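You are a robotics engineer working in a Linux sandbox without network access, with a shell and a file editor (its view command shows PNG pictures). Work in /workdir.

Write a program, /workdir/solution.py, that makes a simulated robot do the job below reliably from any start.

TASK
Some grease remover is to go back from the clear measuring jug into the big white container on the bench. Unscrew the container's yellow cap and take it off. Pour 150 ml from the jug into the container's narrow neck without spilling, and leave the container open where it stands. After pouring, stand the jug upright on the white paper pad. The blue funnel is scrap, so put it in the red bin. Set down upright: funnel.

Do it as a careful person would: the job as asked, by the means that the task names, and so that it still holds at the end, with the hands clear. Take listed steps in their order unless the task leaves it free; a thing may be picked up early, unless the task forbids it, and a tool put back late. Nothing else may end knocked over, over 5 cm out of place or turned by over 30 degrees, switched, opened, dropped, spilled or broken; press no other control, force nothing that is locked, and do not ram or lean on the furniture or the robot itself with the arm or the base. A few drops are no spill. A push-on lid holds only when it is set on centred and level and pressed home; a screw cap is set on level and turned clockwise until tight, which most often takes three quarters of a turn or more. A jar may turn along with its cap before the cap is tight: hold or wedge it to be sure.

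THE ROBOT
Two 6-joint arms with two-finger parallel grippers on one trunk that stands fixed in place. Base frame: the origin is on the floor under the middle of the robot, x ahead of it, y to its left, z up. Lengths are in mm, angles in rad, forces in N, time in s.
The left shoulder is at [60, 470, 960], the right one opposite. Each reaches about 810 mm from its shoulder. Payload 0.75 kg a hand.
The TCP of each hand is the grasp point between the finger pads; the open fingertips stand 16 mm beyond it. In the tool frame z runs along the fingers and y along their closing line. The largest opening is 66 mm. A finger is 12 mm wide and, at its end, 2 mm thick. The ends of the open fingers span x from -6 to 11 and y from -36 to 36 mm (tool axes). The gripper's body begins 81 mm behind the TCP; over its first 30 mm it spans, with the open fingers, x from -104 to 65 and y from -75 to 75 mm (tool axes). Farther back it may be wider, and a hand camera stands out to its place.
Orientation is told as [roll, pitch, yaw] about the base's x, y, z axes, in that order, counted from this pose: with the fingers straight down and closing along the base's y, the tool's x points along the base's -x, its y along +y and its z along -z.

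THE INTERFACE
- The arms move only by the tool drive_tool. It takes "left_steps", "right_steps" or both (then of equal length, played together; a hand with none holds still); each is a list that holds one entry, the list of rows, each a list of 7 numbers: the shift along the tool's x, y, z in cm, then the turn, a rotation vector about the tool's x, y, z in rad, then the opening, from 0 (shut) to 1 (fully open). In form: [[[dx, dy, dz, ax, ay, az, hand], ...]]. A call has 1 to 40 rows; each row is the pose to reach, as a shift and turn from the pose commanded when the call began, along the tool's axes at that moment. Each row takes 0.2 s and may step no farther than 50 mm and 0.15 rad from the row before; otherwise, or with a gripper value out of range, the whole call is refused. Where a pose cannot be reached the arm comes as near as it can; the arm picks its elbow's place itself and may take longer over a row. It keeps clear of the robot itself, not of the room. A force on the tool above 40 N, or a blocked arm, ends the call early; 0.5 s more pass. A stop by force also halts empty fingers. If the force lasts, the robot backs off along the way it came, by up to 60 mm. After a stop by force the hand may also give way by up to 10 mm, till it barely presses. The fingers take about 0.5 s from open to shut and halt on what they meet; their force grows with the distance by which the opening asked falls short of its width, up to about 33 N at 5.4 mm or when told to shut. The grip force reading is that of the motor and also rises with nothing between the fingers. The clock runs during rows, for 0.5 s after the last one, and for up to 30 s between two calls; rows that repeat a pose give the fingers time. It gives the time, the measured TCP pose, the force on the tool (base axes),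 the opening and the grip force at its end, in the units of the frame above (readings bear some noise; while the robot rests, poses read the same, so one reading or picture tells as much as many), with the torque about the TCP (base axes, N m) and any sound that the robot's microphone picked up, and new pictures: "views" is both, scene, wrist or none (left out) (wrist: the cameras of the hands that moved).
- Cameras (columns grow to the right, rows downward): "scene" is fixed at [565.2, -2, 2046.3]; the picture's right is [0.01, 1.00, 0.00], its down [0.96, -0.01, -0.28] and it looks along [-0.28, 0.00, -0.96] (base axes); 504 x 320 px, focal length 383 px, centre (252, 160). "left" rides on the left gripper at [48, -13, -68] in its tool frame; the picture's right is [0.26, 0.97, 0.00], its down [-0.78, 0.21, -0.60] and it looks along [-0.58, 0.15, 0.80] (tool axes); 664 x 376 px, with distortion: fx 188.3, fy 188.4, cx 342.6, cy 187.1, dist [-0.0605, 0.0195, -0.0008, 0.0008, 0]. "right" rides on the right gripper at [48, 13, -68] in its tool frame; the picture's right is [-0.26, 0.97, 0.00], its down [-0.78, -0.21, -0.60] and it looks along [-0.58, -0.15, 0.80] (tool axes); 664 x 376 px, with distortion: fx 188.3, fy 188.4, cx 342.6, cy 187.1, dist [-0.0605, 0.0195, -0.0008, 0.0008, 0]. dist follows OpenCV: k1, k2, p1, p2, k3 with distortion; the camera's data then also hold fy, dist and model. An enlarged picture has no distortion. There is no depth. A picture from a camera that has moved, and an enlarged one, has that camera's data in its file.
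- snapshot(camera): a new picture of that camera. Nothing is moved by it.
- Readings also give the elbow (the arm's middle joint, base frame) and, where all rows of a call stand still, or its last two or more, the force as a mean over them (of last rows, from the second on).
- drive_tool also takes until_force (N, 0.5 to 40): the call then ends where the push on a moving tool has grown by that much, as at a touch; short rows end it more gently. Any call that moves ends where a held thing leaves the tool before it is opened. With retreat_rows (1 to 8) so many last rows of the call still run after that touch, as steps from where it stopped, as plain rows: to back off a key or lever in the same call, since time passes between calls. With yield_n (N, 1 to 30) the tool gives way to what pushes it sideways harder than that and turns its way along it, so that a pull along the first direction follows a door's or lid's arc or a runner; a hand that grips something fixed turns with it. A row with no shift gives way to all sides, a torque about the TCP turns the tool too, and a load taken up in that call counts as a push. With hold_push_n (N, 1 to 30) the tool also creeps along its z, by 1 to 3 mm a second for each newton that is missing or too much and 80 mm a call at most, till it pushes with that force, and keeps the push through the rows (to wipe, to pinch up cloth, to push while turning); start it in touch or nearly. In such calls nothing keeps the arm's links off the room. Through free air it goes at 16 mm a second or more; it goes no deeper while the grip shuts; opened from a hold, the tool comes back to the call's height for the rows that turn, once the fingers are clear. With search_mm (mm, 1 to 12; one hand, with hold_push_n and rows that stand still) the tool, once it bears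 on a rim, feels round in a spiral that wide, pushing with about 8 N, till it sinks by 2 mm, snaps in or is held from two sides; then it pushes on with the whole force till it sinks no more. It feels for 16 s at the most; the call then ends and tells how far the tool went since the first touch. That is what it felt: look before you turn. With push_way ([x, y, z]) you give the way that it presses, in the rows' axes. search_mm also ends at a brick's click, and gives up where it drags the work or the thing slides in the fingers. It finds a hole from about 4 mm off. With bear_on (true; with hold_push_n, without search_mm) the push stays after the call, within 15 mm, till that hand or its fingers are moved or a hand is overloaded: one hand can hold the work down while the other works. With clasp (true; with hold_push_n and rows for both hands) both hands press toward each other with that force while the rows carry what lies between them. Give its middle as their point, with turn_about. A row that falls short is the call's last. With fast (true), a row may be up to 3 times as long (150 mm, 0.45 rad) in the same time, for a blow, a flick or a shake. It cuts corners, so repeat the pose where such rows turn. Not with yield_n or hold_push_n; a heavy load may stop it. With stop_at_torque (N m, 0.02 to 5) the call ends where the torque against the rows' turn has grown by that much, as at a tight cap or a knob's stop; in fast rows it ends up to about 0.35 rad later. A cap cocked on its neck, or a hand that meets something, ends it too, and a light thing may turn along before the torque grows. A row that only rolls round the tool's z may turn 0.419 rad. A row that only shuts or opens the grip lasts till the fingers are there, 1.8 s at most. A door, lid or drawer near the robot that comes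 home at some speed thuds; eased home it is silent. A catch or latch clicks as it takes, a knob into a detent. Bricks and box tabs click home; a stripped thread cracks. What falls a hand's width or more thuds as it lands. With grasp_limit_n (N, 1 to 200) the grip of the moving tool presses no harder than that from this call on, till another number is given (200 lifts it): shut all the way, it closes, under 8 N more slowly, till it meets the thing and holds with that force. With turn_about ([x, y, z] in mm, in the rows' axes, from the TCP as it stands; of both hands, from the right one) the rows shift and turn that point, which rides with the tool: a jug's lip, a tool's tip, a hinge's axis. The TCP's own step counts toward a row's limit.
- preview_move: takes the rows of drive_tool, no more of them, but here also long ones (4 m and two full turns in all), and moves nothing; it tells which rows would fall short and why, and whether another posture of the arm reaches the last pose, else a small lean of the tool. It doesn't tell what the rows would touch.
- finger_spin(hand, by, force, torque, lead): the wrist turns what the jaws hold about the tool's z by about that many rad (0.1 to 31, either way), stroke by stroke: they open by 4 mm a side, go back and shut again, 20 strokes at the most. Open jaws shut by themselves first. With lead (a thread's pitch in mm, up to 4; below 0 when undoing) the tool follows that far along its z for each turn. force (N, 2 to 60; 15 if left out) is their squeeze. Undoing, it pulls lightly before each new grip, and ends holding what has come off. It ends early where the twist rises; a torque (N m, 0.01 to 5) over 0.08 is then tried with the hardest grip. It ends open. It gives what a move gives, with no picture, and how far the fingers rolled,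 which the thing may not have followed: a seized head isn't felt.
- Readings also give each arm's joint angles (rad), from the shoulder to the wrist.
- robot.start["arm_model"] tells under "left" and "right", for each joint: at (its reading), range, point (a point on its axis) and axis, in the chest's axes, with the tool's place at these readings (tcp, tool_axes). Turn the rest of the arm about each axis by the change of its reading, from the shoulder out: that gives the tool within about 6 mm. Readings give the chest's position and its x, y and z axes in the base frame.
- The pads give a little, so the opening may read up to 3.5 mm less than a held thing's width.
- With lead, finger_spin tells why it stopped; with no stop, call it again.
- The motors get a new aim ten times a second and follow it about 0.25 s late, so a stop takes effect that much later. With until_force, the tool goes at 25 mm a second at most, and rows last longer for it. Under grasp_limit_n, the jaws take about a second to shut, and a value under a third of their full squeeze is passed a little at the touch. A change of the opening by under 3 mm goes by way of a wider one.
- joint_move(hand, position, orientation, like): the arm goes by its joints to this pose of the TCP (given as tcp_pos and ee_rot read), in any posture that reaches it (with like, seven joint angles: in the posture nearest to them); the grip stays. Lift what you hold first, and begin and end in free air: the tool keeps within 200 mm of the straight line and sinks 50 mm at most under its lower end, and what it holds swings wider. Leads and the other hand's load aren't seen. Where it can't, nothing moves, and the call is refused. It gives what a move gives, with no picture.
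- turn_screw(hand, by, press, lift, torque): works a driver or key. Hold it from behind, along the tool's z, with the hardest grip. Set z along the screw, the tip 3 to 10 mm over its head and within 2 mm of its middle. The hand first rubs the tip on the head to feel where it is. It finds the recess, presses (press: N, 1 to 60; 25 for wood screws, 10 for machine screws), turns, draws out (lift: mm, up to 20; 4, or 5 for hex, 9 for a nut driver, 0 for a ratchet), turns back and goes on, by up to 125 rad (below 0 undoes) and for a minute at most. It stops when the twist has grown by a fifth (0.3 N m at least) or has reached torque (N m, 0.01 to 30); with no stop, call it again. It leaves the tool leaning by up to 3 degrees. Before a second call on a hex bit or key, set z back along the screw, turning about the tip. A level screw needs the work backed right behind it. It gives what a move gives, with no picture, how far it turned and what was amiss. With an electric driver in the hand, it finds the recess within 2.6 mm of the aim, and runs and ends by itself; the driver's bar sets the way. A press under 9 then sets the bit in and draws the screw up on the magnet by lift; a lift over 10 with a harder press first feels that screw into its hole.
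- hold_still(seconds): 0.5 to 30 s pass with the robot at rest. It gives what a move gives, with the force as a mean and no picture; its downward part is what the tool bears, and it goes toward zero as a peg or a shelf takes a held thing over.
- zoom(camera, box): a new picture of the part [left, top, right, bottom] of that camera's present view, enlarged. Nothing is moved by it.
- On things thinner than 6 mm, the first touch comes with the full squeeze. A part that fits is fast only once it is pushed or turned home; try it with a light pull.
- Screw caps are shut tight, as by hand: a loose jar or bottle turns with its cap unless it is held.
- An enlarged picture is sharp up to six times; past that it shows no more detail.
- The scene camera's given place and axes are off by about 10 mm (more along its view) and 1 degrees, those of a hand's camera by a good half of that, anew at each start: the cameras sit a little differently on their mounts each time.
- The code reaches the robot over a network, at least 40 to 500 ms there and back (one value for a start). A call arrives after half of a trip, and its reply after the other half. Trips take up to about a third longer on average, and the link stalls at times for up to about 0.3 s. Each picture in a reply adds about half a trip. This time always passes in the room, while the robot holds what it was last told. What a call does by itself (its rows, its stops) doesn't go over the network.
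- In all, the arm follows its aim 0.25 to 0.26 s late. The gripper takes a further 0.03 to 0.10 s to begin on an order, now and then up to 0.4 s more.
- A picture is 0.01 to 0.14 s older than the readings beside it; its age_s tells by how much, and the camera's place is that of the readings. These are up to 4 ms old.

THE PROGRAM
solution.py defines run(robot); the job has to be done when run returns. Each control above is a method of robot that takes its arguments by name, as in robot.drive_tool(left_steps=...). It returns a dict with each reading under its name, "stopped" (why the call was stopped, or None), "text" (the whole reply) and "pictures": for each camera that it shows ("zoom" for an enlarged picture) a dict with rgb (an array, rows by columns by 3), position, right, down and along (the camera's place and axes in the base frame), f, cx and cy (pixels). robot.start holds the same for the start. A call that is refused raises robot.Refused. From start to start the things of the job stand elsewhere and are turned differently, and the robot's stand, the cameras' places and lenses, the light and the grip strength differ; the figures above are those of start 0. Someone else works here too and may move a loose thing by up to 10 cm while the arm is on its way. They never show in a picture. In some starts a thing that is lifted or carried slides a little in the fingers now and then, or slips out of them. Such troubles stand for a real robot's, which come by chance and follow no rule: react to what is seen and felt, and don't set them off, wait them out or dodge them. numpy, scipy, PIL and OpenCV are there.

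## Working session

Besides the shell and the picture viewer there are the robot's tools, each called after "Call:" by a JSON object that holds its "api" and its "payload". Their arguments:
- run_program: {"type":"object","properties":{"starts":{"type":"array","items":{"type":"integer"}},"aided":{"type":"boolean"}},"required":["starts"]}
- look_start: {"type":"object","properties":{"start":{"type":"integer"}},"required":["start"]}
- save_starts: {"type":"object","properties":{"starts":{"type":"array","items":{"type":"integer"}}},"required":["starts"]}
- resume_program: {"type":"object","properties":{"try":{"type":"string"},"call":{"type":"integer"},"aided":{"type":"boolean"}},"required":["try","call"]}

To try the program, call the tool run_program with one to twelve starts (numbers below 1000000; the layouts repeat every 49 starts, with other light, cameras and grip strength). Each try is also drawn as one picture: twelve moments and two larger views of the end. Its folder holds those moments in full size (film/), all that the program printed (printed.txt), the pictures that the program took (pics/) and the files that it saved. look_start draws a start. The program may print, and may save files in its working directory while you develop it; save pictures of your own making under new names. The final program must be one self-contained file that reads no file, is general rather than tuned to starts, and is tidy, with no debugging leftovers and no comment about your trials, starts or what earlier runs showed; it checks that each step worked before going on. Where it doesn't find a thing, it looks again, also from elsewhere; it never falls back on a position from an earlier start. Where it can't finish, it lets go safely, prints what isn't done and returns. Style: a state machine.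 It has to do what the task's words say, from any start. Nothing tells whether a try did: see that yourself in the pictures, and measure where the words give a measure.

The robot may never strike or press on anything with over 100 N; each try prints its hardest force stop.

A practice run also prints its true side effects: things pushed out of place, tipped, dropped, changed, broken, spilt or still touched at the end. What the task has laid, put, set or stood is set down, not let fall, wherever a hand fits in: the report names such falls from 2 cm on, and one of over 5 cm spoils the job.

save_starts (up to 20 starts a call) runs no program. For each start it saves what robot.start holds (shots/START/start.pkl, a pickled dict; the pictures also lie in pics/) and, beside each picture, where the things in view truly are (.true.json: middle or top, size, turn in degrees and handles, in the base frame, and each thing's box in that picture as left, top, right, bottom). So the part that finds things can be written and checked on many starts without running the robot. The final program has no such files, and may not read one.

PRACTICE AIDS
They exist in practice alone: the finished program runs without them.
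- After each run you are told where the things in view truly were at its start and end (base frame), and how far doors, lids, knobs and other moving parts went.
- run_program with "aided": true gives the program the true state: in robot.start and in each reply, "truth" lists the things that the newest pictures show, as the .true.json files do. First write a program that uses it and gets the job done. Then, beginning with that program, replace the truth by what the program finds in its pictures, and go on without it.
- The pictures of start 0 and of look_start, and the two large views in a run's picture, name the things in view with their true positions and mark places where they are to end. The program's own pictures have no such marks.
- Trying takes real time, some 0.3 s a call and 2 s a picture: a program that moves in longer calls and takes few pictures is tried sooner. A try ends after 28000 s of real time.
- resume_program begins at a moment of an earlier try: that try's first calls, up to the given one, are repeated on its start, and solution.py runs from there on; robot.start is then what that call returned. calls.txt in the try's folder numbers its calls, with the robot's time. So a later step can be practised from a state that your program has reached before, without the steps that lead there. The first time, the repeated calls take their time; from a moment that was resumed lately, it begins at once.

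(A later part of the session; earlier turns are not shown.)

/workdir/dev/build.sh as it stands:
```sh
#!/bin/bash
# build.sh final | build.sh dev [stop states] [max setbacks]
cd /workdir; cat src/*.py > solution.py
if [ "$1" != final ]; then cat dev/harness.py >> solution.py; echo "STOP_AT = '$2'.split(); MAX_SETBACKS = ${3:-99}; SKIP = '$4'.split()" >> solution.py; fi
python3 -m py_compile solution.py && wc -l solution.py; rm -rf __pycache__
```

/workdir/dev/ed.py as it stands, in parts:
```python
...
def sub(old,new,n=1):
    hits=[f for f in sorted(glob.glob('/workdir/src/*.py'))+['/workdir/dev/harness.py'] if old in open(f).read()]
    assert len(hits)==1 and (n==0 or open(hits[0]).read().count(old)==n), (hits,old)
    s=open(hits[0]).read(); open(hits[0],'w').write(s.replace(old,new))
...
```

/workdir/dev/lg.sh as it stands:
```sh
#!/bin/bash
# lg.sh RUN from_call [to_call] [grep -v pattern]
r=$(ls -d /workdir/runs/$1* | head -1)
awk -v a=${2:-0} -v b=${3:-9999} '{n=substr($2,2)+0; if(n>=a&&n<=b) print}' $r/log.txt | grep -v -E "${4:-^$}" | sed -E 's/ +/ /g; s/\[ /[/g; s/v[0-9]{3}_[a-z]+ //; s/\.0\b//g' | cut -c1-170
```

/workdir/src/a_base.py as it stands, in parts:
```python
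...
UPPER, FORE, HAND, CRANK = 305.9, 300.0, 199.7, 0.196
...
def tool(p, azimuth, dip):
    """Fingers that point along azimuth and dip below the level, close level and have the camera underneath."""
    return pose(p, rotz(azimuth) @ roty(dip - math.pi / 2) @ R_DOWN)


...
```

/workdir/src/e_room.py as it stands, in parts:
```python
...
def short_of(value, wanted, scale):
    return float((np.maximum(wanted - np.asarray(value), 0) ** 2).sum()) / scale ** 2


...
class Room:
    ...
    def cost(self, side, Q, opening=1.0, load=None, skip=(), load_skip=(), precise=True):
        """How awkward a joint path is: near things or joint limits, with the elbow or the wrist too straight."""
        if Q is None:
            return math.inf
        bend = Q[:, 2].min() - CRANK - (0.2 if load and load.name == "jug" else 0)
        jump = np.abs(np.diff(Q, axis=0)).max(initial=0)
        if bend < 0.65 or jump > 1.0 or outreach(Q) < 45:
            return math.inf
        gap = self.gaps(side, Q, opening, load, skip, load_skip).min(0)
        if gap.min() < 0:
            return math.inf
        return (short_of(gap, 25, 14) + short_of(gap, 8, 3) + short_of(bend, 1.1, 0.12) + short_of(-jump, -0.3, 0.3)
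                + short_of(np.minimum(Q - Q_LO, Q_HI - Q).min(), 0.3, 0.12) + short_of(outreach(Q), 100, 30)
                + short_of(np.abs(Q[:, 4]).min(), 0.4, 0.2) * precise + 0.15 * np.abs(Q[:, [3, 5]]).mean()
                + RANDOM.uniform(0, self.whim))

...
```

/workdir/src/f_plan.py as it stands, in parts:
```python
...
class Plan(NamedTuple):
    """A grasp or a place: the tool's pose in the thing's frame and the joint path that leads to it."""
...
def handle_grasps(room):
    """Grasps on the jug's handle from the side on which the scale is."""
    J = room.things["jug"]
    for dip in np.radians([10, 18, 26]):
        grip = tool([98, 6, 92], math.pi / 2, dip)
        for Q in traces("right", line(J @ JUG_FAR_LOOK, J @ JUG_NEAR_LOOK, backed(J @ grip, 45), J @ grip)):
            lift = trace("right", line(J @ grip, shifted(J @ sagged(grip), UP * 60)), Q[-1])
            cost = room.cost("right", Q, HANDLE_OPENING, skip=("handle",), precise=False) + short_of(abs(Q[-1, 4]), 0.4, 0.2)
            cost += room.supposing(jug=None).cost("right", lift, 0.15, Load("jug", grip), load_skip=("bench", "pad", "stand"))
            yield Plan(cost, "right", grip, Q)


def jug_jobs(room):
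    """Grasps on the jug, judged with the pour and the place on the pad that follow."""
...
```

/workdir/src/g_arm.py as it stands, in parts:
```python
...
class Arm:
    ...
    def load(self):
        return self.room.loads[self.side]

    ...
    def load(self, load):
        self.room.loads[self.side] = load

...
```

```bash
cd /workdir; mv layouts.json dev/layouts.json; cat dev/ed.py; python3 - <<'E'
exec(open('/workdir/dev/ed.py').read())
sub('''        bend = Q[:, 2].min() - CRANK - (0.2 if load and load.name == "jug" else 0)
''','''        bend, easy_bend = Q[:, 2].min() - CRANK, 1.3 if load and load.name == "jug" else 1.1
''')
sub("short_of(bend, 1.1, 0.12)","short_of(bend, easy_bend, 0.12)")
sub('''    for dip in np.radians([10, 18, 26]):
        grip = tool([98, 6, 92], math.pi / 2, dip)''','''    for dip in np.radians([3, 10, 18, 26]):
        grip = tool([98, 6, 92], math.pi / 2, dip)''')
sub('''            yield Plan(cost, "right", grip, Q)


def jug_jobs''','''            yield Plan(cost + short_of(dip, 0.17, 0.07), "right", grip, Q)


def jug_jobs''')
E
(python3 dev/tplan.py jug "range(0,25)" > /tmp/a.txt &  python3 dev/tplan.py jug "range(25,49)" > /tmp/b.txt; wait); cat /tmp/a.txt /tmp/b.txt
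```

```text
import glob
def sub(old,new,n=1):
    hits=[f for f in sorted(glob.glob('/workdir/src/*.py'))+['/workdir/dev/harness.py'] if old in open(f).read()]
    assert len(hits)==1 and (n==0 or open(hits[0]).read().count(old)==n), (hits,old)
    s=open(hits[0]).read(); open(hits[0],'w').write(s.replace(old,new))
def between(start,end,new):
    hits=[f for f in sorted(glob.glob('/workdir/src/*.py')) if start in open(f).read()]
    assert len(hits)==1,(hits,start)
    s=open(hits[0]).read(); i=s.index(start); j=s.index(end,i+len(start)) if end else len(s); open(hits[0],'w').write(s[:i]+new+s[j:])
 0 yaw  -72 direct 8.8 (grasp 3.9) | cost 8.8 dip 18 psi 140 pour 4.4 bend 1.15 q4 0.18 place -70 0.0 routes [31, 22, 15, 12] 1.7s
 1 yaw   91 direct - (grasp inf) turn -91 cost 6.5 dip 90 | cost 5.9 dip 10 psi 130 pour 2.9 bend 1.40 q4 0.18 place -60 0.1 routes [35, 22, 14, 15] 2.6s
 2 yaw  -90 direct 6.9 (grasp 4.0) | cost 6.9 dip 18 psi 150 pour 2.7 bend 1.20 q4 0.17 place -80 0.0 routes [35, 21, 23, 17] 1.4s
 3 yaw   81 direct - (grasp inf) turn -81 cost 7.1 dip 65 | cost 8.3 dip 10 psi 150 pour 5.2 bend 1.10 q4 0.16 place -70 0.2 routes [37, 22, 15, 15] 1.6s
 4 yaw  -90 direct 8.7 (grasp 4.5) | cost 8.7 dip 18 psi 150 pour 4.1 bend 1.10 q4 0.21 place -60 0.0 routes [37, 20, 23, 14] 1.5s
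 5 yaw  -84 direct 11.3 (grasp 2.7) | cost 11.3 dip 3 psi 130 pour 6.3 bend 1.24 q4 0.15 place -90 0.1 routes [32, 23, 19, 19] 1.2s
 6 yaw    7 direct 3.6 (grasp 2.8) | cost 3.6 dip 10 psi 160 pour 0.5 bend 1.40 q4 0.33 place -80 0.2 routes [37, 24, 14, 22] 2.0s
 7 yaw -108 direct 7.9 (grasp 4.9) | cost 7.9 dip 18 psi 150 pour 2.7 bend 1.20 q4 0.17 place -130 0.4 routes [38, 21, 23, 24] 1.3s
 8 yaw  -90 direct - (grasp inf) turn 46 cost 6.0 dip 90 | cost 6.0 dip 10 psi 120 pour 3.1 bend 1.36 q4 0.46 place -90 0.1 routes [31, 22, 14, 20] 2.0s
 9 yaw   21 direct 5.8 (grasp 3.0) | cost 5.8 dip 10 psi 130 pour 2.7 bend 1.41 q4 0.19 place -120 0.2 routes [20, 22, 15, 19] 1.8s
10 yaw   20 direct 7.7 (grasp 3.0) | cost 7.7 dip 18 psi 140 pour 3.5 bend 1.29 q4 0.16 place -80 0.0 routes [19, 22, 17, 18] 1.3s
11 yaw  -48 direct 9.0 (grasp 3.0) | cost 9.0 dip 3 psi 130 pour 3.8 bend 1.21 q4 0.21 place -80 0.1 routes [32, 20, 15, 14] 1.5s
12 yaw  -85 direct - (grasp inf) turn 41 cost 5.9 dip 90 | cost 6.4 dip 3 psi 150 pour 1.4 bend 1.24 q4 0.29 place -80 0.0 routes [30, 22, 17, 15] 1.9s
13 yaw -100 direct - (grasp inf) turn 78 cost 6.4 dip 90 | cost 4.0 dip 10 psi 160 pour 1.1 bend 1.32 q4 0.23 place -80 0.1 routes [32, 21, 16, 19] 2.1s
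14 yaw  147 direct - (grasp inf) turn 103 cost 6.5 dip 90 | cost 6.1 dip 10 psi 130 pour 3.1 bend 1.40 q4 0.17 place -130 0.2 routes [34, 22, 17, 20] 2.3s
15 yaw   98 direct - (grasp inf) turn 152 cost 7.0 dip 90 | cost 8.9 dip 18 psi 140 pour 4.8 bend 1.18 q4 0.18 place -80 0.0 routes [34, 22, 19, 15] 1.6s
16 yaw    0 direct 3.4 (grasp 2.8) | cost 3.4 dip 10 psi 160 pour 0.5 bend 1.29 q4 0.36 place -90 0.1 routes [35, 23, 15, 19] 2.1s
17 yaw  -90 direct 8.0 (grasp 2.7) | cost 8.0 dip 18 psi 140 pour 4.0 bend 1.18 q4 0.18 place -100 0.0 routes [33, 22, 21, 22] 1.6s
18 yaw   -2 direct 6.5 (grasp 2.8) | cost 6.5 dip 10 psi 120 pour 3.6 bend 1.38 q4 0.39 place -80 0.1 routes [38, 22, 16, 18] 1.8s
19 yaw  -94 direct 8.6 (grasp 5.3) | cost 8.6 dip 10 psi 120 pour 3.2 bend 1.35 q4 0.44 place -80 0.1 routes [34, 22, 15, 12] 1.2s
20 yaw  -90 direct 6.5 (grasp 4.2) | cost 6.5 dip 18 psi 150 pour 2.3 bend 1.27 q4 0.16 place -90 0.0 routes [36, 20, 23, 21] 1.2s
21 yaw  126 direct - (grasp inf) turn -126 cost 7.4 dip 65 | cost 8.0 dip 3 psi 130 pour 2.8 bend 1.18 q4 0.32 place -80 0.0 routes [19, 21, 16, 19] 2.0s
22 yaw   85 direct - (grasp inf) turn -107 cost 6.7 dip 90 | cost 6.9 dip 10 psi 120 pour 3.9 bend 1.32 q4 0.39 place -80 0.2 routes [34, 23, 14, 20] 2.3s
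23 yaw  108 direct - (grasp inf) turn -130 cost 7.4 dip 65 | cost 6.8 dip 10 psi 130 pour 3.9 bend 1.17 q4 0.23 place -70 0.2 routes [35, 20, 13, 21] 2.0s
24 yaw  -90 direct 6.9 (grasp 4.5) | cost 6.9 dip 18 psi 150 pour 2.3 bend 1.25 q4 0.16 place -70 0.1 routes [37, 20, 26, 17] 1.5s
25 yaw  -90 direct 7.4 (grasp 2.8) | cost 7.4 dip 10 psi 130 pour 4.5 bend 1.22 q4 0.15 place -100 0.1 routes [34, 20, 15, 17] 1.6s
26 yaw  -50 direct 18.2 (grasp 3.0) | cost 18.2 dip 3 psi 140 pour 12.9 bend 0.98 q4 0.10 place -80 0.2 routes [32, 21, 15, 15] 0.7s
27 yaw  -85 direct - (grasp inf) turn 63 cost 6.2 dip 90 | cost 4.2 dip 10 psi 160 pour 1.3 bend 1.28 q4 0.22 place -90 0.1 routes [32, 21, 16, 24] 2.2s
28 yaw  166 direct - (grasp inf) turn 150 cost 6.9 dip 90 | cost 6.2 dip 10 psi 120 pour 3.2 bend 1.43 q4 0.39 place -70 0.2 routes [31, 23, 14, 16] 2.1s
29 yaw  -85 direct 9.2 (grasp 6.6) turn 63 cost 6.2 dip 90 | cost 5.4 dip 10 psi 130 pour 2.5 bend 1.34 q4 0.21 place -80 0.1 routes [32, 22, 15, 19] 2.8s
30 yaw -179 direct - (grasp inf) turn 135 cost 6.7 dip 90 | cost 7.2 dip 3 psi 150 pour 2.3 bend 1.20 q4 0.24 place -80 0.0 routes [30, 21, 16, 17] 1.9s
31 yaw -170 direct - (grasp inf) turn 126 cost 6.9 dip 90 | cost 6.2 dip 10 psi 120 pour 3.2 bend 1.36 q4 0.44 place -80 0.1 routes [32, 22, 14, 19] 2.2s
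32 yaw  143 direct - (grasp inf) turn 173 cost 7.1 dip 90 | cost 4.0 dip 10 psi 160 pour 1.1 bend 1.22 q4 0.33 place -80 0.2 routes [30, 23, 17, 16] 2.0s
33 yaw   88 direct - (grasp inf) turn -88 cost 7.0 dip 65 | cost 6.1 dip 10 psi 130 pour 3.0 bend 1.40 q4 0.18 place -80 0.1 routes [17, 22, 15, 13] 2.2s
34 yaw   13 direct 14.8 (grasp 3.0) | cost 14.8 dip 10 psi 140 pour 11.8 bend 1.04 q4 0.09 place -100 0.1 routes [20, 21, 14, 20] 1.3s
35 yaw  103 direct - (grasp inf) turn -103 cost 6.7 dip 90 | cost 6.5 dip 10 psi 150 pour 3.4 bend 1.26 q4 0.09 place -70 0.2 routes [36, 21, 15, 15] 2.0s
36 yaw  -82 direct - (grasp inf) turn 60 cost 6.2 dip 90 | cost 6.1 dip 10 psi 120 pour 3.2 bend 1.36 q4 0.45 place -80 0.1 routes [32, 22, 16, 18] 2.2s
37 yaw  157 direct - (grasp inf) turn 93 cost 6.4 dip 90 | cost 10.2 dip 18 psi 140 pour 6.1 bend 1.10 q4 0.21 place -80 0.1 routes [33, 21, 20, 15] 1.3s
38 yaw   -9 direct 6.3 (grasp 2.8) | cost 6.3 dip 10 psi 150 pour 3.4 bend 1.22 q4 0.11 place -100 0.1 routes [35, 22, 15, 24] 1.4s
39 yaw  -55 direct - (grasp inf) turn 33 cost 6.0 dip 90 | cost 4.3 dip 10 psi 160 pour 1.3 bend 1.25 q4 0.23 place -90 0.1 routes [32, 21, 16, 25] 2.0s
40 yaw   -3 direct 3.5 (grasp 2.8) | cost 3.5 dip 10 psi 160 pour 0.5 bend 1.28 q4 0.37 place -80 0.2 routes [34, 24, 15, 22] 1.7s
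41 yaw -130 direct 31.1 (grasp 5.0) | cost 31.1 dip 10 psi 130 pour 19.2 bend 0.81 q4 0.29 place -70 0.0 routes [24, 19, 21, 19] 1.2s
42 yaw    2 direct - (grasp inf) turn -24 cost 6.5 dip 65 | cost 6.9 dip 10 psi 120 pour 4.0 bend 1.47 q4 0.34 place -90 0.1 routes [34, 25, 15, 20] 2.2s
43 yaw   95 direct - (grasp inf) turn -117 cost 7.3 dip 65 | cost 4.0 dip 10 psi 160 pour 1.1 bend 1.20 q4 0.49 place -80 0.1 routes [33, 25, 15, 16] 1.8s
44 yaw  -90 direct - (grasp inf) turn 68 cost 6.2 dip 90 | cost 4.3 dip 10 psi 160 pour 1.3 bend 1.29 q4 0.21 place -80 0.2 routes [32, 21, 17, 24] 1.9s
45 yaw  -90 direct 7.2 (grasp 4.8) | cost 7.2 dip 18 psi 150 pour 2.4 bend 1.31 q4 0.16 place -80 0.1 routes [37, 20, 25, 19] 1.4s
46 yaw   72 direct 26.7 (grasp 23.7) turn -72 cost 6.3 dip 90 | cost 6.4 dip 10 psi 120 pour 3.4 bend 1.34 q4 0.42 place -70 0.2 routes [35, 22, 17, 17] 2.0s
47 yaw  -90 direct 8.7 (grasp 4.3) | cost 8.7 dip 18 psi 150 pour 4.3 bend 1.09 q4 0.21 place -70 0.0 routes [37, 20, 21, 15] 1.1s
48 yaw   87 direct - (grasp inf) turn -109 cost 6.6 dip 90 | cost 4.7 dip 10 psi 160 pour 1.8 bend 1.19 q4 0.26 place -80 0.1 routes [31, 21, 18, 21] 2.0s
```

```bash
cd /workdir; dev/build.sh dev "" 99 "scrap"
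```

```text
2066 solution.py
```

Call:
{"api": "run_program", "payload": {"starts": [90,139,188,124], "aided": true}}

```text
start 90: the program ran to its end; ended at 380 s after 210 calls; force stops 0; side effects: none; picture: runs/047_start90/film.png
truly, at the start (base frame, mm): grease remover container middle [325.0, 160.0, 941.0], turned 76.0 degrees; measuring jug middle [312.0, -156.0, 872.0], turned -130.0 degrees; inspection pad middle [504.0, -193.0, 804.0], turned -67.0 degrees; funnel middle [545.0, 272.0, 862.0], turned -96.0 degrees; reject bin top [505.0, 29.0, 804.0], turned 0.0 degrees; lid middle [325.0, 160.0, 1075.0], turned 76.0 degrees; steel ring middle [607.0, 540.0, 893.0], turned -20.0 degrees; air valve middle [592.0, -400.0, 860.0], turned to 0.0 degrees (shut 0.0, open 90.0)
truly, at the end (base frame, mm): grease remover container middle [329.0, 159.0, 941.0], turned 78.0 degrees; measuring jug middle [512.0, -202.0, 881.0], turned -67.0 degrees; inspection pad middle [504.0, -193.0, 804.0], turned -67.0 degrees; funnel middle [545.0, 272.0, 862.0], turned -96.0 degrees; reject bin top [505.0, 29.0, 804.0], turned 0.0 degrees
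truly, parts that move: air valve turns from 0 (shut) to 90 (open) degrees: 0 at the start, 0 to 0 on the way, 0 at the end; height gauge lever turns from 0 (shut) to 60 (open) degrees: -0 at the start, -0 to -0 on the way, -0 at the end; gauge platen slides from 0 (shut) to 55 (open) mm: -0 at the start, -0 to -0 on the way, -0 at the end; height gauge zero button slides from 0 (shut) to 4 (open) mm: -0 at the start, -0 to -0 on the way, -0 at the end; tool drawer slides from 0 (shut) to 360 (open) mm: 0 at the start, 0 to 0 on the way, 0 at the end; emergency stop button slides from 0 (shut) to 8 (open) mm: 0 at the start, 0 to 0 on the way, 0 at the end; belt speed dial turns from 0 (shut) to 120 (open) degrees: 60 at the start, 60 to 60 on the way, 60 at the end; reset button slides from 0 (shut) to 4 (open) mm: -0 at the start, -0 to -0 on the way, -0 at the end
Poured 152 ml
ml 309.5698798209122 157.1335778474736 real 1221

start 139: the program ran to its end; ended at 440 s after 231 calls; force stops 0; side effects: none; picture: runs/047_start139/film.png
truly, at the start (base frame, mm): grease remover container middle [325.0, 160.0, 941.0], turned 76.0 degrees; measuring jug middle [312.0, -156.0, 872.0], turned -130.0 degrees; inspection pad middle [504.0, -193.0, 804.0], turned -67.0 degrees; funnel middle [545.0, 272.0, 862.0], turned -96.0 degrees; reject bin top [505.0, 29.0, 804.0], turned 0.0 degrees; lid middle [325.0, 160.0, 1075.0], turned 76.0 degrees; steel ring middle [607.0, 540.0, 893.0], turned -20.0 degrees; air valve middle [592.0, -400.0, 860.0], turned to 0.0 degrees (shut 0.0, open 90.0)
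truly, at the end (base frame, mm): grease remover container middle [328.0, 158.0, 941.0], turned 78.0 degrees; measuring jug middle [513.0, -206.0, 881.0], turned -69.0 degrees; inspection pad middle [504.0, -193.0, 804.0], turned -67.0 degrees; funnel middle [545.0, 272.0, 862.0], turned -96.0 degrees; reject bin top [505.0, 29.0, 804.0], turned 0.0 degrees
truly, parts that move: air valve turns from 0 (shut) to 90 (open) degrees: 0 at the start, 0 to 0 on the way, 0 at the end; height gauge lever turns from 0 (shut) to 60 (open) degrees: -0 at the start, -0 to -0 on the way, -0 at the end; gauge platen slides from 0 (shut) to 55 (open) mm: -0 at the start, -0 to -0 on the way, -0 at the end; height gauge zero button slides from 0 (shut) to 4 (open) mm: -0 at the start, -0 to -0 on the way, -0 at the end; tool drawer slides from 0 (shut) to 360 (open) mm: 0 at the start, 0 to 0 on the way, 0 at the end; gauge start button slides from 0 (shut) to 4 (open) mm: -0 at the start, -0 to -0 on the way, -0 at the end; mastering button slides from 0 (shut) to 4 (open) mm: -0 at the start, -0 to -0 on the way, -0 at the end; emergency stop button slides from 0 (shut) to 8 (open) mm: 0 at the start, 0 to 0 on the way, 0 at the end
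Poured 152 ml
ml 306.99983732316446 154.79358244004413 real 1324

start 188: the program ran to its end; ended at 440 s after 212 calls; force stops 0; side effects: none; picture: runs/047_start188/film.png
truly, at the start (base frame, mm): grease remover container middle [325.0, 160.0, 941.0], turned 76.0 degrees; measuring jug middle [312.0, -156.0, 872.0], turned -130.0 degrees; inspection pad middle [504.0, -193.0, 804.0], turned -67.0 degrees; funnel middle [545.0, 272.0, 862.0], turned -96.0 degrees; reject bin top [505.0, 29.0, 804.0], turned 0.0 degrees; lid middle [325.0, 160.0, 1075.0], turned 76.0 degrees; steel ring middle [607.0, 540.0, 893.0], turned -20.0 degrees; air valve middle [592.0, -400.0, 860.0], turned to 0.0 degrees (shut 0.0, open 90.0)
truly, at the end (base frame, mm): grease remover container middle [327.0, 158.0, 941.0], turned 78.0 degrees; measuring jug middle [516.0, -207.0, 881.0], turned -68.0 degrees; inspection pad middle [504.0, -193.0, 804.0], turned -67.0 degrees; funnel middle [545.0, 272.0, 862.0], turned -96.0 degrees; reject bin top [505.0, 29.0, 804.0], turned 0.0 degrees
truly, parts that move: air valve turns from 0 (shut) to 90 (open) degrees: 0 at the start, 0 to 0 on the way, 0 at the end; height gauge lever turns from 0 (shut) to 60 (open) degrees: -0 at the start, -0 to -0 on the way, -0 at the end; gauge platen slides from 0 (shut) to 55 (open) mm: -0 at the start, -0 to -0 on the way, -0 at the end; height gauge zero button slides from 0 (shut) to 4 (open) mm: -0 at the start, -0 to -0 on the way, -0 at the end; tool drawer slides from 0 (shut) to 360 (open) mm: 0 at the start, 0 to 0 on the way, 0 at the end; gauge start button slides from 0 (shut) to 4 (open) mm: -0 at the start, -0 to -0 on the way, -0 at the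 end; mastering button slides from 0 (shut) to 4 (open) mm: -0 at the start, -0 to -0 on the way, -0 at the end; emergency stop button slides from 0 (shut) to 8 (open) mm: 0 at the start, 0 to 0 on the way, 0 at the end
Poured 163 ml
ml 308.49938951254137 145.3845048037948 real 1356

start 124: the program ran to its end; ended at 465 s after 256 calls; force stops 0; side effects: none; picture: runs/047_start124/film.png
truly, at the start (base frame, mm): grease remover container middle [437.0, 59.0, 941.0], turned 92.0 degrees; measuring jug middle [447.0, -224.0, 872.0], turned -50.0 degrees; inspection pad middle [652.0, -237.0, 804.0], turned -89.0 degrees; funnel middle [517.0, 264.0, 862.0], turned -18.0 degrees; reject bin top [605.0, 34.0, 804.0], turned 0.0 degrees; lid middle [437.0, 59.0, 1075.0], turned 92.0 degrees
truly, at the end (base frame, mm): grease remover container middle [440.0, 57.0, 941.0], turned 92.0 degrees; measuring jug middle [660.0, -254.0, 881.0], turned -81.0 degrees; inspection pad middle [652.0, -237.0, 804.0], turned -89.0 degrees; funnel middle [517.0, 264.0, 862.0], turned -18.0 degrees; reject bin top [605.0, 34.0, 804.0], turned 0.0 degrees
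truly, parts that move: height gauge lever turns from 0 (shut) to 60 (open) degrees: -0 at the start, -0 to -0 on the way, -0 at the end; gauge platen slides from 0 (shut) to 55 (open) mm: -0 at the start, -0 to -0 on the way, -0 at the end; height gauge zero button slides from 0 (shut) to 4 (open) mm: -0 at the start, -0 to -0 on the way, -0 at the end; tool drawer slides from 0 (shut) to 360 (open) mm: 0 at the start, 0 to 0 on the way, 0 at the end; air valve turns from 0 (shut) to 90 (open) degrees: 0 at the start, 0 to 0 on the way, 0 at the end; emergency stop button slides from 0 (shut) to 8 (open) mm: 0 at the start, 0 to 0 on the way, 0 at the end; belt speed dial turns from 0 (shut) to 120 (open) degrees: 60 at the start, 60 to 60 on the way, 60 at the end; reset button slides from 0 (shut) to 4 (open) mm: -0 at the start, -0 to -0 on the way, -0 at the end
#160 pour: Setback: the right arm can't reach that far
Poured 144 ml
ml 303.93201731662003 159.5954007815376 real 1533
```

```bash
cd /workdir; dev/lg.sh 047_start124 95 200 | grep -v examine | head -150
```

```text
 183.8 #96 STATE choose cpu 27 real 381
 183.8 #96 STATE take_jug cpu 27 real 381
 201.1 #98 mv right [390. -351. 1025.] err [0.3 0.8 3.3] 0.3deg w 32.7 F [1.5, -1.2, 6.3] bend 2.00
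 201.1 #99 gauge 0.71 ml 305.6 d [-4.17 -9.37 -11.27] (435 -225 789 y-48 t4.1) jug=[447, -224, 872] y-50 t0
 219.2 #100 mv right [418. -353. 929.] err [-1. -2.2 -3.2] 0.7deg w 32.7 F [2.5, 2.8, 5.7] bend 2.30
 219.2 #101 gauge 0.67 ml 306.5 d [-9.17 12.07 -1.66] (426 -212 787 y-47 t3.3) jug=[447, -224, 872] y-50 t0
 233.3 #102 mv right [411. -339. 927.] err [-0.5 1.1 -2.5] 0.2deg w 32.7 F [8.5, 0.6, -1] bend 2.32
 233.3 #103 gauge 0.67 ml 306.3 d [1.05 0.92 1.51] (427 -211 789 y-48 t3.3) jug=[447, -224, 872] y-50 t0
 250.3 #104 mv right [463. -305. 891.] err [1.1 -0.3 1.8] 0.8deg w 32.7 F [-9.1, -2.3, 9.5] bend 2.25
 251.5 #105 mv right [496. -275. 884.] err [0.4 -0.6 -1.2] 0.6deg w 32.7 F [-11.2, -4.4, 7.3] bend 2.10
 252.8 #106 grip right [496. -274. 884.] err [0.9 0.7 -2.1] 1.2deg w 8.3 F [-11.5, -2.5, 8.6] bend 2.10
 254.9 #107 mv right [491. -273. 933.] err [-4.9 2. -12.8] 2.4deg w 6.2 F [12.8, 3, -18.5] bend 2.13
 254.9 #107 STATE choose cpu 68 real 516
 254.9 #107 STATE pour cpu 68 real 516
 254.9 #107 plan pour right 13.1
 259.9 #108 mv left [547. 264. 1127.] err [4.9 2.1 -19. ] 2.0deg w 45.3 F [-19.5, 0.6, -4.6] bend 1.14
 259.9 #109 top 0.61 [11.47 -0.32 24.95] [1.92 2.77] v109_top
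 267 #110 mv left [554. 267. 1124.] err [4.2 1.1 -5.7] 0.6deg w 45.3 F [17.6, 0.1, 3] bend 1.16
 267 #111 top 0.54 [11.76 -0.03 25.16] [2.01 2.88] v111_top
 267 #112 neck 0.90 [10.99 -0.68 24.63] [2.05 2.59] container=[440, 57, 941] y92 t0
 278.2 #113 mv right [619. -83. 1164.] err [0. 2.8 -7.2] 1.0deg w 6.2 F [-20.3, -12.8, -6.2] bend 0.97
 278.2 #114 neck 0.85 [11.49 -0.66 24.85] [2.05 2.59] container=[440, 57, 941] y92 t0
 278.2 #115 JUG 0.76 ml 315.1 (305.6) tilt 12.63 head -772 roll 1.1 lip [-69. -6.2 99.9] jug=[569, -50, 1119] y-41 t12
 284.8 #116 mv right [605. -78. 1148.] err [3.7 1.9 -11.9] 1.2deg w 6.2 F [18.7, 10.1, -7.8] bend 1.07
 284.8 #117 JUG 0.84 ml 308.8 (305.6) tilt 22.86 head -639 roll -0.2 lip [-57.8 -5.2 52.3] jug=[563, -53, 1090] y-42 t23
 286.6 #118 mv right [599. -76. 1166.] err [-1.6 2.2 2.4] 0.6deg w 6.2 F [1.6, 2.3, -12.1] bend 1.05
 286.6 #119 JUG 0.85 ml 303.9 (305.6) tilt 23.65 head -629 roll 0.3 lip [-52.3 0.7 67.7] jug=[557, -52, 1106] y-41 t24
 288.1 #120 mv right [602. -82. 1169.] err [0.9 -3.2 5.9] 0.5deg w 6.2 F [-4.2, -0.4, -10.9] bend 1.05
 288.1 #121 JUG 0.84 ml 303.4 (305.6) tilt 24.30 head -620 roll 0.3 lip [-58.3 1.4 68.3] jug=[561, -57, 1108] y-41 t24
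 290.1 #122 mv right [587. -66. 1172.] err [0.8 0.7 -5.4] 0.7deg w 6.2 F [22, 12.8, -6.6] bend 1.07
 290.1 #123 JUG 0.77 ml 302.5 (303.9) tilt 32.04 head -510 roll -0.4 lip [-42.8 -1.1 48.6] jug=[553, -48, 1103] y-41 t32
 292.2 #124 mv right [570. -52. 1190.] err [-0.3 0.2 -0.3] 0.5deg w 6.2 F [8.6, 5, -9.7] bend 1.06
 292.2 #125 JUG 0.72 ml 310.8 (303.9) tilt 39.48 head -388 roll 0.4 lip [-28.2 0.7 47.1] jug=[542, -39, 1116] y-41 t40
 294.1 #126 mv right [552. -35. 1207.] err [-0.8 0.4 4.6] 1.1deg w 6.2 F [17.9, 10.3, -6.9] bend 1.04
 294.1 #127 JUG 0.81 ml 309.6 (303.9) tilt 46.74 head -246 roll 0.7 lip [-14.5 -0.4 44.5] jug=[532, -29, 1128] y-41 t47
 296.2 #128 mv right [531. -16. 1211.] err [-0.9 1. -1.7] 0.6deg w 6.2 F [15.2, 8, -6.8] bend 1.04
 296.2 #129 JUG 0.74 ml 296.1 (303.9) tilt 55.18 head -51 roll -0.3 lip [-1.2 3.6 28.9] jug=[520, -19, 1128] y-39 t55
 296.2 #130 neck 0.90 [11.27 -0.96 24.89] [2.05 2.59] container=[440, 57, 941] y92 t0
 296.2 #131 JUG 0.74 ml 290.6 (303.9) tilt 55.34 head -47 roll -0.3 lip [-1.3 3.2 28.9] jug=[520, -19, 1128] y-39 t55
 298.3 #132 mv right [532. -18. 1215.] err [-0.5 -0.2 0.9] 0.3deg w 6.2 F [13.2, 7.6, -5.5] bend 1.04
 298.3 #133 JUG 0.71 ml 291.2 (303.9) tilt 55.15 head -51 roll 0.5 lip [-3. 0. 31.9] jug=[522, -19, 1131] y-41 t55
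 299.6 #134 mv right [531. -17. 1216.] err [0.1 -0.5 -0.2] 0.3deg w 6.2 F [8, 7.3, -6.6] bend 1.04
 299.6 #135 JUG 0.73 ml 295.8 (303.9) tilt 55.99 head -32 roll 0.8 lip [-3.6 -0.1 32.1] jug=[522, -19, 1133] y-42 t56
 301.2 #136 mv right [529. -15. 1217.] err [-0.1 0.1 -1.2] 0.5deg w 6.2 F [0.1, 5.2, -6.9] bend 1.04
 301.2 #137 JUG 0.71 ml 289.5 (303.3) tilt 57.40 head -2 roll 0.9 lip [-4.3 1.3 29.9] jug=[522, -19, 1134] y-41 t57
 302.9 #138 mv right [526. -13. 1221.] err [-0.4 -0.4 0.4] 0.4deg w 6.2 F [4.5, 5.2, -5.7] bend 1.04
 302.9 #139 JUG 0.69 ml 289.1 (302.5) tilt 58.81 head 27 roll 1.5 lip [-3.3 2.4 31.2] jug=[521, -17, 1137] y-41 t59
 304.3 #140 mv right [525. -12. 1224.] err [-0. -0. 0.5] 0.0deg w 6.2 F [6.9, 7.5, -6.7] bend 1.04
 304.3 #141 JUG 0.68 ml 294.7 (298.8) tilt 59.88 head 45 roll 2.1 lip [-3.7 1.8 32.4] jug=[521, -16, 1140] y-42 t60
 305.9 #142 mv right [524. -11. 1226.] err [0.8 -0.7 -0.8] 0.5deg w 6.2 F [7, 7.7, -6.4] bend 1.04
 305.9 #143 JUG 0.70 ml 293.6 (294.7) tilt 61.07 head 65 roll 2.3 lip [-5. 1.3 31.8] jug=[522, -16, 1142] y-42 t61
 307.1 #144 mv right [523. -11. 1227.] err [0.1 -0.8 0.5] 0.2deg w 6.2 F [6.6, 7.2, -5.8] bend 1.04
 307.1 #145 JUG 0.67 ml 279.6 (293.6) tilt 61.02 head 63 roll 2.5 lip [-4. 2.3 32.5] jug=[521, -16, 1142] y-42 t61
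 308.7 #146 mv right [520. -9. 1230.] err [-0.6 0.5 0.9] 0.4deg w 6.2 F [11.1, 8.6, -6.7] bend 1.03
 308.7 #147 JUG 0.70 ml 263.1 (280) tilt 62.39 head 75 roll 3.1 lip [-3.9 2.8 32.6] jug=[521, -14, 1145] y-43 t62
 310 #148 mv right [519. -8. 1232.] err [-0.3 -0.4 0.9] 0.3deg w 6.2 F [9.6, 11, -5.1] bend 1.03
 310 #149 JUG 0.71 ml 259.5 (263.1) tilt 62.83 head 66 roll 3.4 lip [-3.9 2.9 33. ] jug=[521, -14, 1146] y-43 t63
 311.2 #150 mv right [519. -8. 1233.] err [0.5 -0.4 -0.4] 0.2deg w 6.2 F [13.8, 11.5, -6.6] bend 1.04
 311.2 #151 JUG 0.75 ml 245.8 (259.5) tilt 63.33 head 72 roll 3.7 lip [-4.7 2.2 33.5] jug=[521, -14, 1148] y-44 t63
 312.3 #152 mv right [518. -8. 1232.] err [0.8 -0.7 -0.8] 0.4deg w 6.2 F [10.2, 9.7, -6.7] bend 1.04
 312.3 #153 JUG 0.70 ml 247.1 (245.8) tilt 64.23 head 74 roll 3.8 lip [-5.8 2.6 31.7] jug=[522, -14, 1148] y-43 t64
 313.5 #154 mv right [518. -8. 1234.] err [0.7 -1. 0.4] 0.4deg w 6.2 F [11.8, 11.1, -6.2] bend 1.04
 313.5 #155 JUG 0.72 ml 223.4 (247.1) tilt 64.32 head 77 roll 4 lip [-5.7 2.4 32.4] jug=[521, -14, 1148] y-44 t64
 314.8 #156 mv right [514. -5. 1236.] err [-0.7 0.5 0.5] 0.3deg w 6.2 F [9.6, 10.7, -5.2] bend 1.04
 314.8 #157 JUG 0.73 ml 212.2 (225.1) tilt 65.26 head 71 roll 4.8 lip [-2.9 3.4 34.7] jug=[519, -12, 1152] y-44 t65
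 318.9 #158 mv right [521. -10. 1229.] err [-2.8 -3. 3.1] 0.7deg w 5.5 F [-17.7, -14.5, -14.3] bend 0.99
 320 #159 grip right [521. -11. 1231.] err [-2.8 -3. 4.9] 0.5deg w 5.8 F [-19, -14, -13.2] bend 0.99
 324.8 #160 mv right [613. -82. 1162.] err [5.5 -4.5 -7.6] 1.6deg w 5.1 F [-19.2, -8.2, -3.4] bend 1.00
 324.8 #160 SETBACK the right arm can't reach that far
 324.8 #160 STATE survey cpu 94 real 1034
 329.7 #161 mv left [246. 626. 1160.] err [-2.3 -2.5 5.5] 0.7deg w 45.3 F [8.8, 6.6, 8.9] bend 1.49
 335.8 #162 mv right [482. -564. 1122.] err [1.6 -0.2 1.7] 1.7deg w 5.1 F [15.5, -11.2, -3.9] bend 1.59
 335.8 #162 plan hold the load aside right 1.6
 335.8 #169 STATE choose cpu 99 real 1074
 335.8 #169 STATE pour cpu 99 real 1074
 335.8 #169 plan pour right 24.9
 351 #171 mv left [558. 202. 1138.] err [-2. -2.5 -7.4] 1.3deg w 45.3 F [-24.6, 3.6, -6.6] bend 0.78
 351 #172 top 0.50 [-0.82 3.06 22.99] [2.7 2.19] v172_top
 351 #173 neck 0.91 [-0.39 1.48 23.47] [2.7 2.4] container=[440, 57, 941] y92 t0
 361.9 #174 mv right [597. -117. 1169.] err [0.1 3.4 -7.2] 1.3deg w 5.1 F [-13.7, -10.5, 1] bend 1.20
 361.9 #175 neck 0.94 [-1.57 1.06 22.2 ] [2.7 2.4] container=[440, 57, 941] y92 t0
 361.9 #176 JUG 0.83 ml 221.5 (212.2) tilt 22.41 head -739 roll -0.7 lip [-77.5 1.4 74.1] jug=[553, -88, 1111] y-50 t23
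 367.6 #177 mv right [590. -105. 1165.] err [1.2 0.7 -4.1] 0.7deg w 5.1 F [4.2, 2.9, -1] bend 1.20
 367.6 #178 JUG 0.84 ml 219.8 (212.2) tilt 24.01 head -717 roll -0.6 lip [-63.4 -1.3 66.6] jug=[547, -77, 1106] y-50 t24
 368.9 #179 mv right [589. -104. 1164.] err [-0.5 1. -3.9] 0.7deg w 5.1 F [5.2, 5.4, -3.1] bend 1.21
 368.9 #180 JUG 0.81 ml 216.7 (212.2) tilt 24.04 head -717 roll -0.6 lip [-63.1 1.4 66.3] jug=[546, -77, 1105] y-49 t24
 370.2 #181 mv right [590. -106. 1162.] err [1.4 -0.6 -4.6] 0.8deg w 5.1 F [11.5, 7.6, -4.5] bend 1.21
 370.2 #182 JUG 0.76 ml 221.2 (212.2) tilt 23.67 head -722 roll -0.8 lip [-64.9 -0.5 63.9] jug=[547, -78, 1103] y-50 t24
 372.5 #183 mv right [575. -86. 1182.] err [-1.2 1.5 -1.8] 0.7deg w 5.1 F [5.3, 0.7, -5.9] bend 1.18
 372.5 #184 JUG 0.82 ml 219 (219.8) tilt 32.14 head -592 roll -0.2 lip [-46.9 1.1 59.2] jug=[538, -66, 1115] y-49 t33
 379.2 #185 mv right [559. -67. 1201.] err [-0.2 0.6 3.6] 1.0deg w 5.1 F [10, 6.1, -6.8] bend 1.14
 379.2 #186 JUG 0.77 ml 218.6 (219.8) tilt 42.13 head -423 roll 0.8 lip [-33.7 -1.6 51.2] jug=[532, -55, 1125] y-50 t42
 382 #187 mv right [542. -48. 1212.] err [0.3 -1.6 1.5] 0.3deg w 5.1 F [3.8, -1, -5.6] bend 1.10
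 382 #188 JUG 0.66 ml 221 (219.8) tilt 50.76 head -239 roll -0.2 lip [-21.3 0.6 39.7] jug=[522, -46, 1130] y-49 t51
 384.1 #189 mv right [519. -25. 1234.] err [-1.8 -2.9 11.7] 0.8deg w 5.1 F [-6.9, -11.7, -4.1] bend 1.05
 384.1 #190 JUG 0.81 ml 209.9 (219.8) tilt 58.97 head -52 roll 0.7 lip [-4.2 3.5 43.3] jug=[507, -31, 1149] y-50 t59
 384.1 #191 neck 0.87 [-1.82 0.77 23.31] [2.7 2.4] container=[440, 57, 941] y92 t0
 384.1 #192 JUG 0.72 ml 211.8 (219.8) tilt 58.82 head -55 roll 0.8 lip [-3.8 2.7 43.3] jug=[507, -31, 1149] y-50 t59
 386.5 #193 mv right [522. -21. 1225.] err [-0.1 1.4 1.2] 0.8deg w 5.1 F [-2.4, -4.8, -1.8] bend 1.05
 386.5 #194 JUG 0.82 ml 201.4 (219.8) tilt 58.94 head -53 roll 0.4 lip [-3.5 -1.4 33.8] jug=[509, -28, 1139] y-49 t59
 387.7 #195 mv right [522. -21. 1225.] err [1.1 -0.6 -1.2] 0.4deg w 5.1 F [-4.1, -5, 0.4] bend 1.05
 387.7 #196 JUG 0.78 ml 210.1 (219.8) tilt 60.29 head -26 roll 0.3 lip [-6.2 -1.7 30.2] jug=[511, -29, 1139] y-49 t60
 389 #197 mv right [518. -15. 1227.] err [-1.2 1.3 -0.2] 0.3deg w 5.1 F [-3.7, -4.1, 0.5] bend 1.05
 389 #198 JUG 0.79 ml 213.3 (219.2) tilt 61.37 head -5 roll 0.8 lip [-1.9 -0.1 29.4] jug=[508, -24, 1141] y-48 t61
 390.2 #199 mv right [515. -11. 1229.] err [-1.8 2. -1. ] 0.7deg w 5.1 F [-1.2, -1.5, 1.5] bend 1.05
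 390.2 #200 JUG 0.78 ml 214.8 (218.6) tilt 62.06 head 7 roll 1.2 lip [0.3 0.5 29.1] jug=[508, -21, 1142] y-48 t62
```

```bash
cd /workdir; for s in 90 139 188; do echo == $s; grep -E "STATE|plan|SETB" runs/047_start$s/log.txt | cut -c1-90; awk '/STATE pour/{p=1} /STATE stand_jug/{p=0} p&&/mv right/{print $NF}' runs/047_start$s/log.txt | sort -n | head -1; done; dev/lg.sh 047_start188 115 185 | grep -E "JUG|neck|top" | cut -c1-110
```

```text
== 90
   0.0 #0 STATE survey cpu 3 real 0
   8.9 #11 STATE choose cpu 12 real 38
   8.9 #11 STATE hold_container cpu 12 real 38
   8.9 #11 plan hold the container and turn its cap left 26.0
  36.6 #20 STATE unscrew_cap cpu 15 real 67
  36.6 #20 plan turn the cap right 14.9
 151.1 #69 STATE release_container cpu 19 real 311
 162.8 #73 STATE lay_cap cpu 19 real 331
 170.9 #75 plan lay the cap down right 1.0
 182.4 #86 STATE survey cpu 20 real 364
 189.3 #96 STATE choose cpu 28 real 398
 189.3 #96 STATE take_jug cpu 28 real 398
 241.8 #105 STATE choose cpu 55 real 500
 241.8 #105 STATE pour cpu 55 real 500
 241.8 #105 plan pour right 19.2
 338.3 #180 STATE choose cpu 84 real 1141
 338.3 #180 STATE stand_jug cpu 84 real 1141
 343.3 #181 plan stand the jug on the pad right 0.0
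 364.7 #201 STATE survey cpu 88 real 1192
 370.9 #210 STATE choose cpu 96 real 1221
 370.9 #210 STATE end cpu 96 real 1221
0.77
== 139
   0.0 #0 STATE survey cpu 4 real 0
   9.8 #11 STATE choose cpu 12 real 36
   9.8 #11 STATE hold_container cpu 12 real 36
   9.8 #11 plan hold the container and turn its cap left 29.4
  39.0 #19 STATE unscrew_cap cpu 15 real 66
  39.0 #19 plan turn the cap right 16.6
 164.8 #71 STATE release_container cpu 19 real 322
 177.1 #75 STATE lay_cap cpu 19 real 343
 184.1 #76 plan lay the cap down right 1.0
 197.4 #87 STATE survey cpu 20 real 385
 204.6 #97 STATE choose cpu 28 real 426
 204.6 #97 STATE take_jug cpu 28 real 426
 261.1 #106 STATE choose cpu 56 real 513
 261.1 #106 STATE pour cpu 56 real 513
 261.1 #106 plan pour right 20.3
 372.9 #183 STATE choose cpu 84 real 1196
 372.9 #183 STATE stand_jug cpu 84 real 1196
 378.1 #184 plan stand the jug on the pad right 0.0
 423.2 #222 STATE survey cpu 90 real 1288
 429.5 #231 STATE choose cpu 98 real 1324
 429.5 #231 STATE end cpu 98 real 1324
0.78
== 188
   0.0 #0 STATE survey cpu 4 real 0
   9.7 #12 STATE choose cpu 13 real 44
   9.7 #12 STATE hold_container cpu 13 real 44
   9.7 #12 plan hold the container and turn its cap left 28.4
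  42.0 #20 STATE unscrew_cap cpu 16 real 74
  42.0 #20 plan turn the cap right 16.1
 172.8 #72 STATE release_container cpu 20 real 343
 185.5 #76 STATE lay_cap cpu 20 real 366
 192.9 #77 plan lay the cap down right 1.0
 207.6 #88 STATE survey cpu 21 real 413
 214.8 #98 STATE choose cpu 29 real 453
 214.8 #98 STATE take_jug cpu 29 real 453
 274.6 #109 STATE choose cpu 56 real 553
 274.6 #109 STATE pour cpu 56 real 553
 274.6 #109 plan pour right 20.0
 389.9 #182 STATE choose cpu 84 real 1273
 389.9 #182 STATE stand_jug cpu 84 real 1273
 395.2 #183 plan stand the jug on the pad right 0.0
 420.8 #202 STATE survey cpu 88 real 1323
 428.5 #212 STATE choose cpu 95 real 1356
 428.5 #212 STATE end cpu 95 real 1356
0.61
 304.3 #117 neck 0.99 [-7.19 -0.5 -12.55] [-0.56 -2.12] container=[327, 158, 941] y78 t0
 304.3 #118 JUG 0.77 ml 314.3 (300.2) tilt 18.84 head -698 roll 3 lip [-46.6 7. 92.4] jug=[417, 37, 1122] y-51
 311.8 #120 JUG 0.76 ml 308.7 (300.2) tilt 23.34 head -638 roll 1.1 lip [-56.2 -3.5 67.7] jug=[438, 37, 1106] 
 313.9 #122 JUG 0.78 ml 307.2 (300.2) tilt 24.06 head -628 roll -0.6 lip [-54.4 -1.1 58.2] jug=[434, 35, 1098]
 316.2 #124 JUG 0.78 ml 308.5 (300.2) tilt 24.11 head -628 roll -0.5 lip [-55.8 -1. 59.3] jug=[434, 33, 1099] 
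 319.1 #126 JUG 0.78 ml 311 (308.5) tilt 31.81 head -509 roll 1 lip [-42.2 0.5 67.3] jug=[427, 41, 1122] y-48 
 322.3 #128 JUG 0.78 ml 312.7 (308.5) tilt 39.88 head -376 roll -0.4 lip [-32. -1.3 51.5] jug=[421, 48, 1122] 
 325 #130 JUG 0.73 ml 309.1 (308.5) tilt 46.73 head -242 roll 0.2 lip [-16.8 0.2 42.7] jug=[411, 61, 1126] y-4
 327.8 #132 JUG 0.72 ml 302.2 (308.5) tilt 54.56 head -60 roll 0.7 lip [-1.6 -1. 34.8] jug=[399, 74, 1133] y-4
 327.8 #133 neck 0.98 [-6.99 -0.42 -13.02] [-0.56 -2.12] container=[327, 158, 941] y78 t0
 327.8 #134 JUG 0.76 ml 299.9 (308.5) tilt 54.55 head -61 roll 0.8 lip [-1.3 -1.2 35.7] jug=[399, 74, 1133] y-
 331.4 #136 JUG 0.79 ml 304.2 (308.5) tilt 55.10 head -48 roll 0 lip [-4.1 -0.2 32.1] jug=[399, 71, 1130] y-46
 333.5 #138 JUG 0.73 ml 303.2 (308.5) tilt 56.85 head -9 roll 0.8 lip [-6.2 -1.3 32.1] jug=[401, 71, 1134] y-4
 335.4 #140 JUG 0.71 ml 307.6 (307.4) tilt 58.05 head 16 roll 0.8 lip [-1.5 0.9 32.6] jug=[399, 77, 1137] y-45
 337.4 #142 JUG 0.73 ml 304.8 (307.6) tilt 58.75 head 31 roll 1.3 lip [-2.4 0.9 32.4] jug=[400, 77, 1138] y-46
 339.4 #144 JUG 0.73 ml 302 (304.8) tilt 59.98 head 53 roll 1.7 lip [-4.7 0.3 30.5] jug=[402, 76, 1138] y-46 t
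 341.6 #146 JUG 0.70 ml 288.6 (302) tilt 61.38 head 78 roll 1.8 lip [-4.4 0.1 30.7] jug=[402, 79, 1141] y-46 t
 343.7 #148 JUG 0.69 ml 273.7 (288.6) tilt 61.62 head 69 roll 2.6 lip [-1.9 0.7 32. ] jug=[401, 81, 1143] y-46
 345.7 #150 JUG 0.64 ml 261.7 (273.7) tilt 62.44 head 70 roll 2.9 lip [-2.9 0.1 32.8] jug=[402, 81, 1144] y-47
 347.5 #152 JUG 0.69 ml 252.5 (261.7) tilt 63.37 head 75 roll 2.9 lip [-2.8 0.9 31.5] jug=[402, 82, 1145] y-46
 349.4 #154 JUG 0.73 ml 239.5 (252.5) tilt 63.97 head 76 roll 3.7 lip [-4. -0.5 30.5] jug=[402, 82, 1145] y-46
 351.4 #156 JUG 0.70 ml 222.7 (239.5) tilt 64.64 head 75 roll 3.3 lip [-4. -0.2 30.6] jug=[402, 83, 1146] y-46
 353.4 #158 JUG 0.72 ml 215.8 (222.7) tilt 65.16 head 67 roll 4.2 lip [-0.7 1.4 32.4] jug=[401, 87, 1149] y-47
 355.3 #160 JUG 0.69 ml 207 (215.8) tilt 66.35 head 79 roll 4.2 lip [-3.9 -0. 31.9] jug=[403, 86, 1150] y-48 t
 357.3 #162 JUG 0.74 ml 187 (207) tilt 66.58 head 74 roll 4.8 lip [-3.7 -0.5 30.2] jug=[403, 85, 1149] y-48 t6
 360.5 #164 JUG 0.72 ml 169.4 (187) tilt 66.53 head 53 roll 0.2 lip [-4.2 2.7 33.9] jug=[394, 76, 1153] y-45 t
 362.6 #166 JUG 0.75 ml 167.2 (169.4) tilt 67.64 head 52 roll -0 lip [-3.9 -0. 31.4] jug=[395, 80, 1152] y-43 
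 364.5 #168 JUG 0.70 ml 169.7 (167.2) tilt 68.59 head 64 roll 0.5 lip [-2.3 -0.3 31.8] jug=[395, 82, 1154] y-4
 366.4 #170 JUG 0.73 ml 154.2 (169.7) tilt 68.57 head 66 roll 0.6 lip [-1.9 -0.4 32. ] jug=[394, 83, 1155] y-4
 368.3 #172 JUG 0.75 ml 149.1 (154.2) tilt 69.28 head 60 roll 0.5 lip [-1.8 0.3 31.3] jug=[394, 84, 1155] y-43
 378.5 #177 JUG 0.70 ml 141.4 (149.1) tilt 23.52 head -787 roll 0.5 lip [-50.6 7. 57.7] jug=[428, 35, 1095] y-
 380.8 #179 JUG 0.75 ml 145.4 (149.1) tilt 23.37 head -789 roll 0.5 lip [-56.9 1.1 71.3] jug=[434, 32, 1109] y
 383 #181 JUG 0.86 ml 147.2 (149.1) tilt 24.02 head -780 roll 0.6 lip [-57.4 1.4 72. ] jug=[435, 32, 1110] y-4
```

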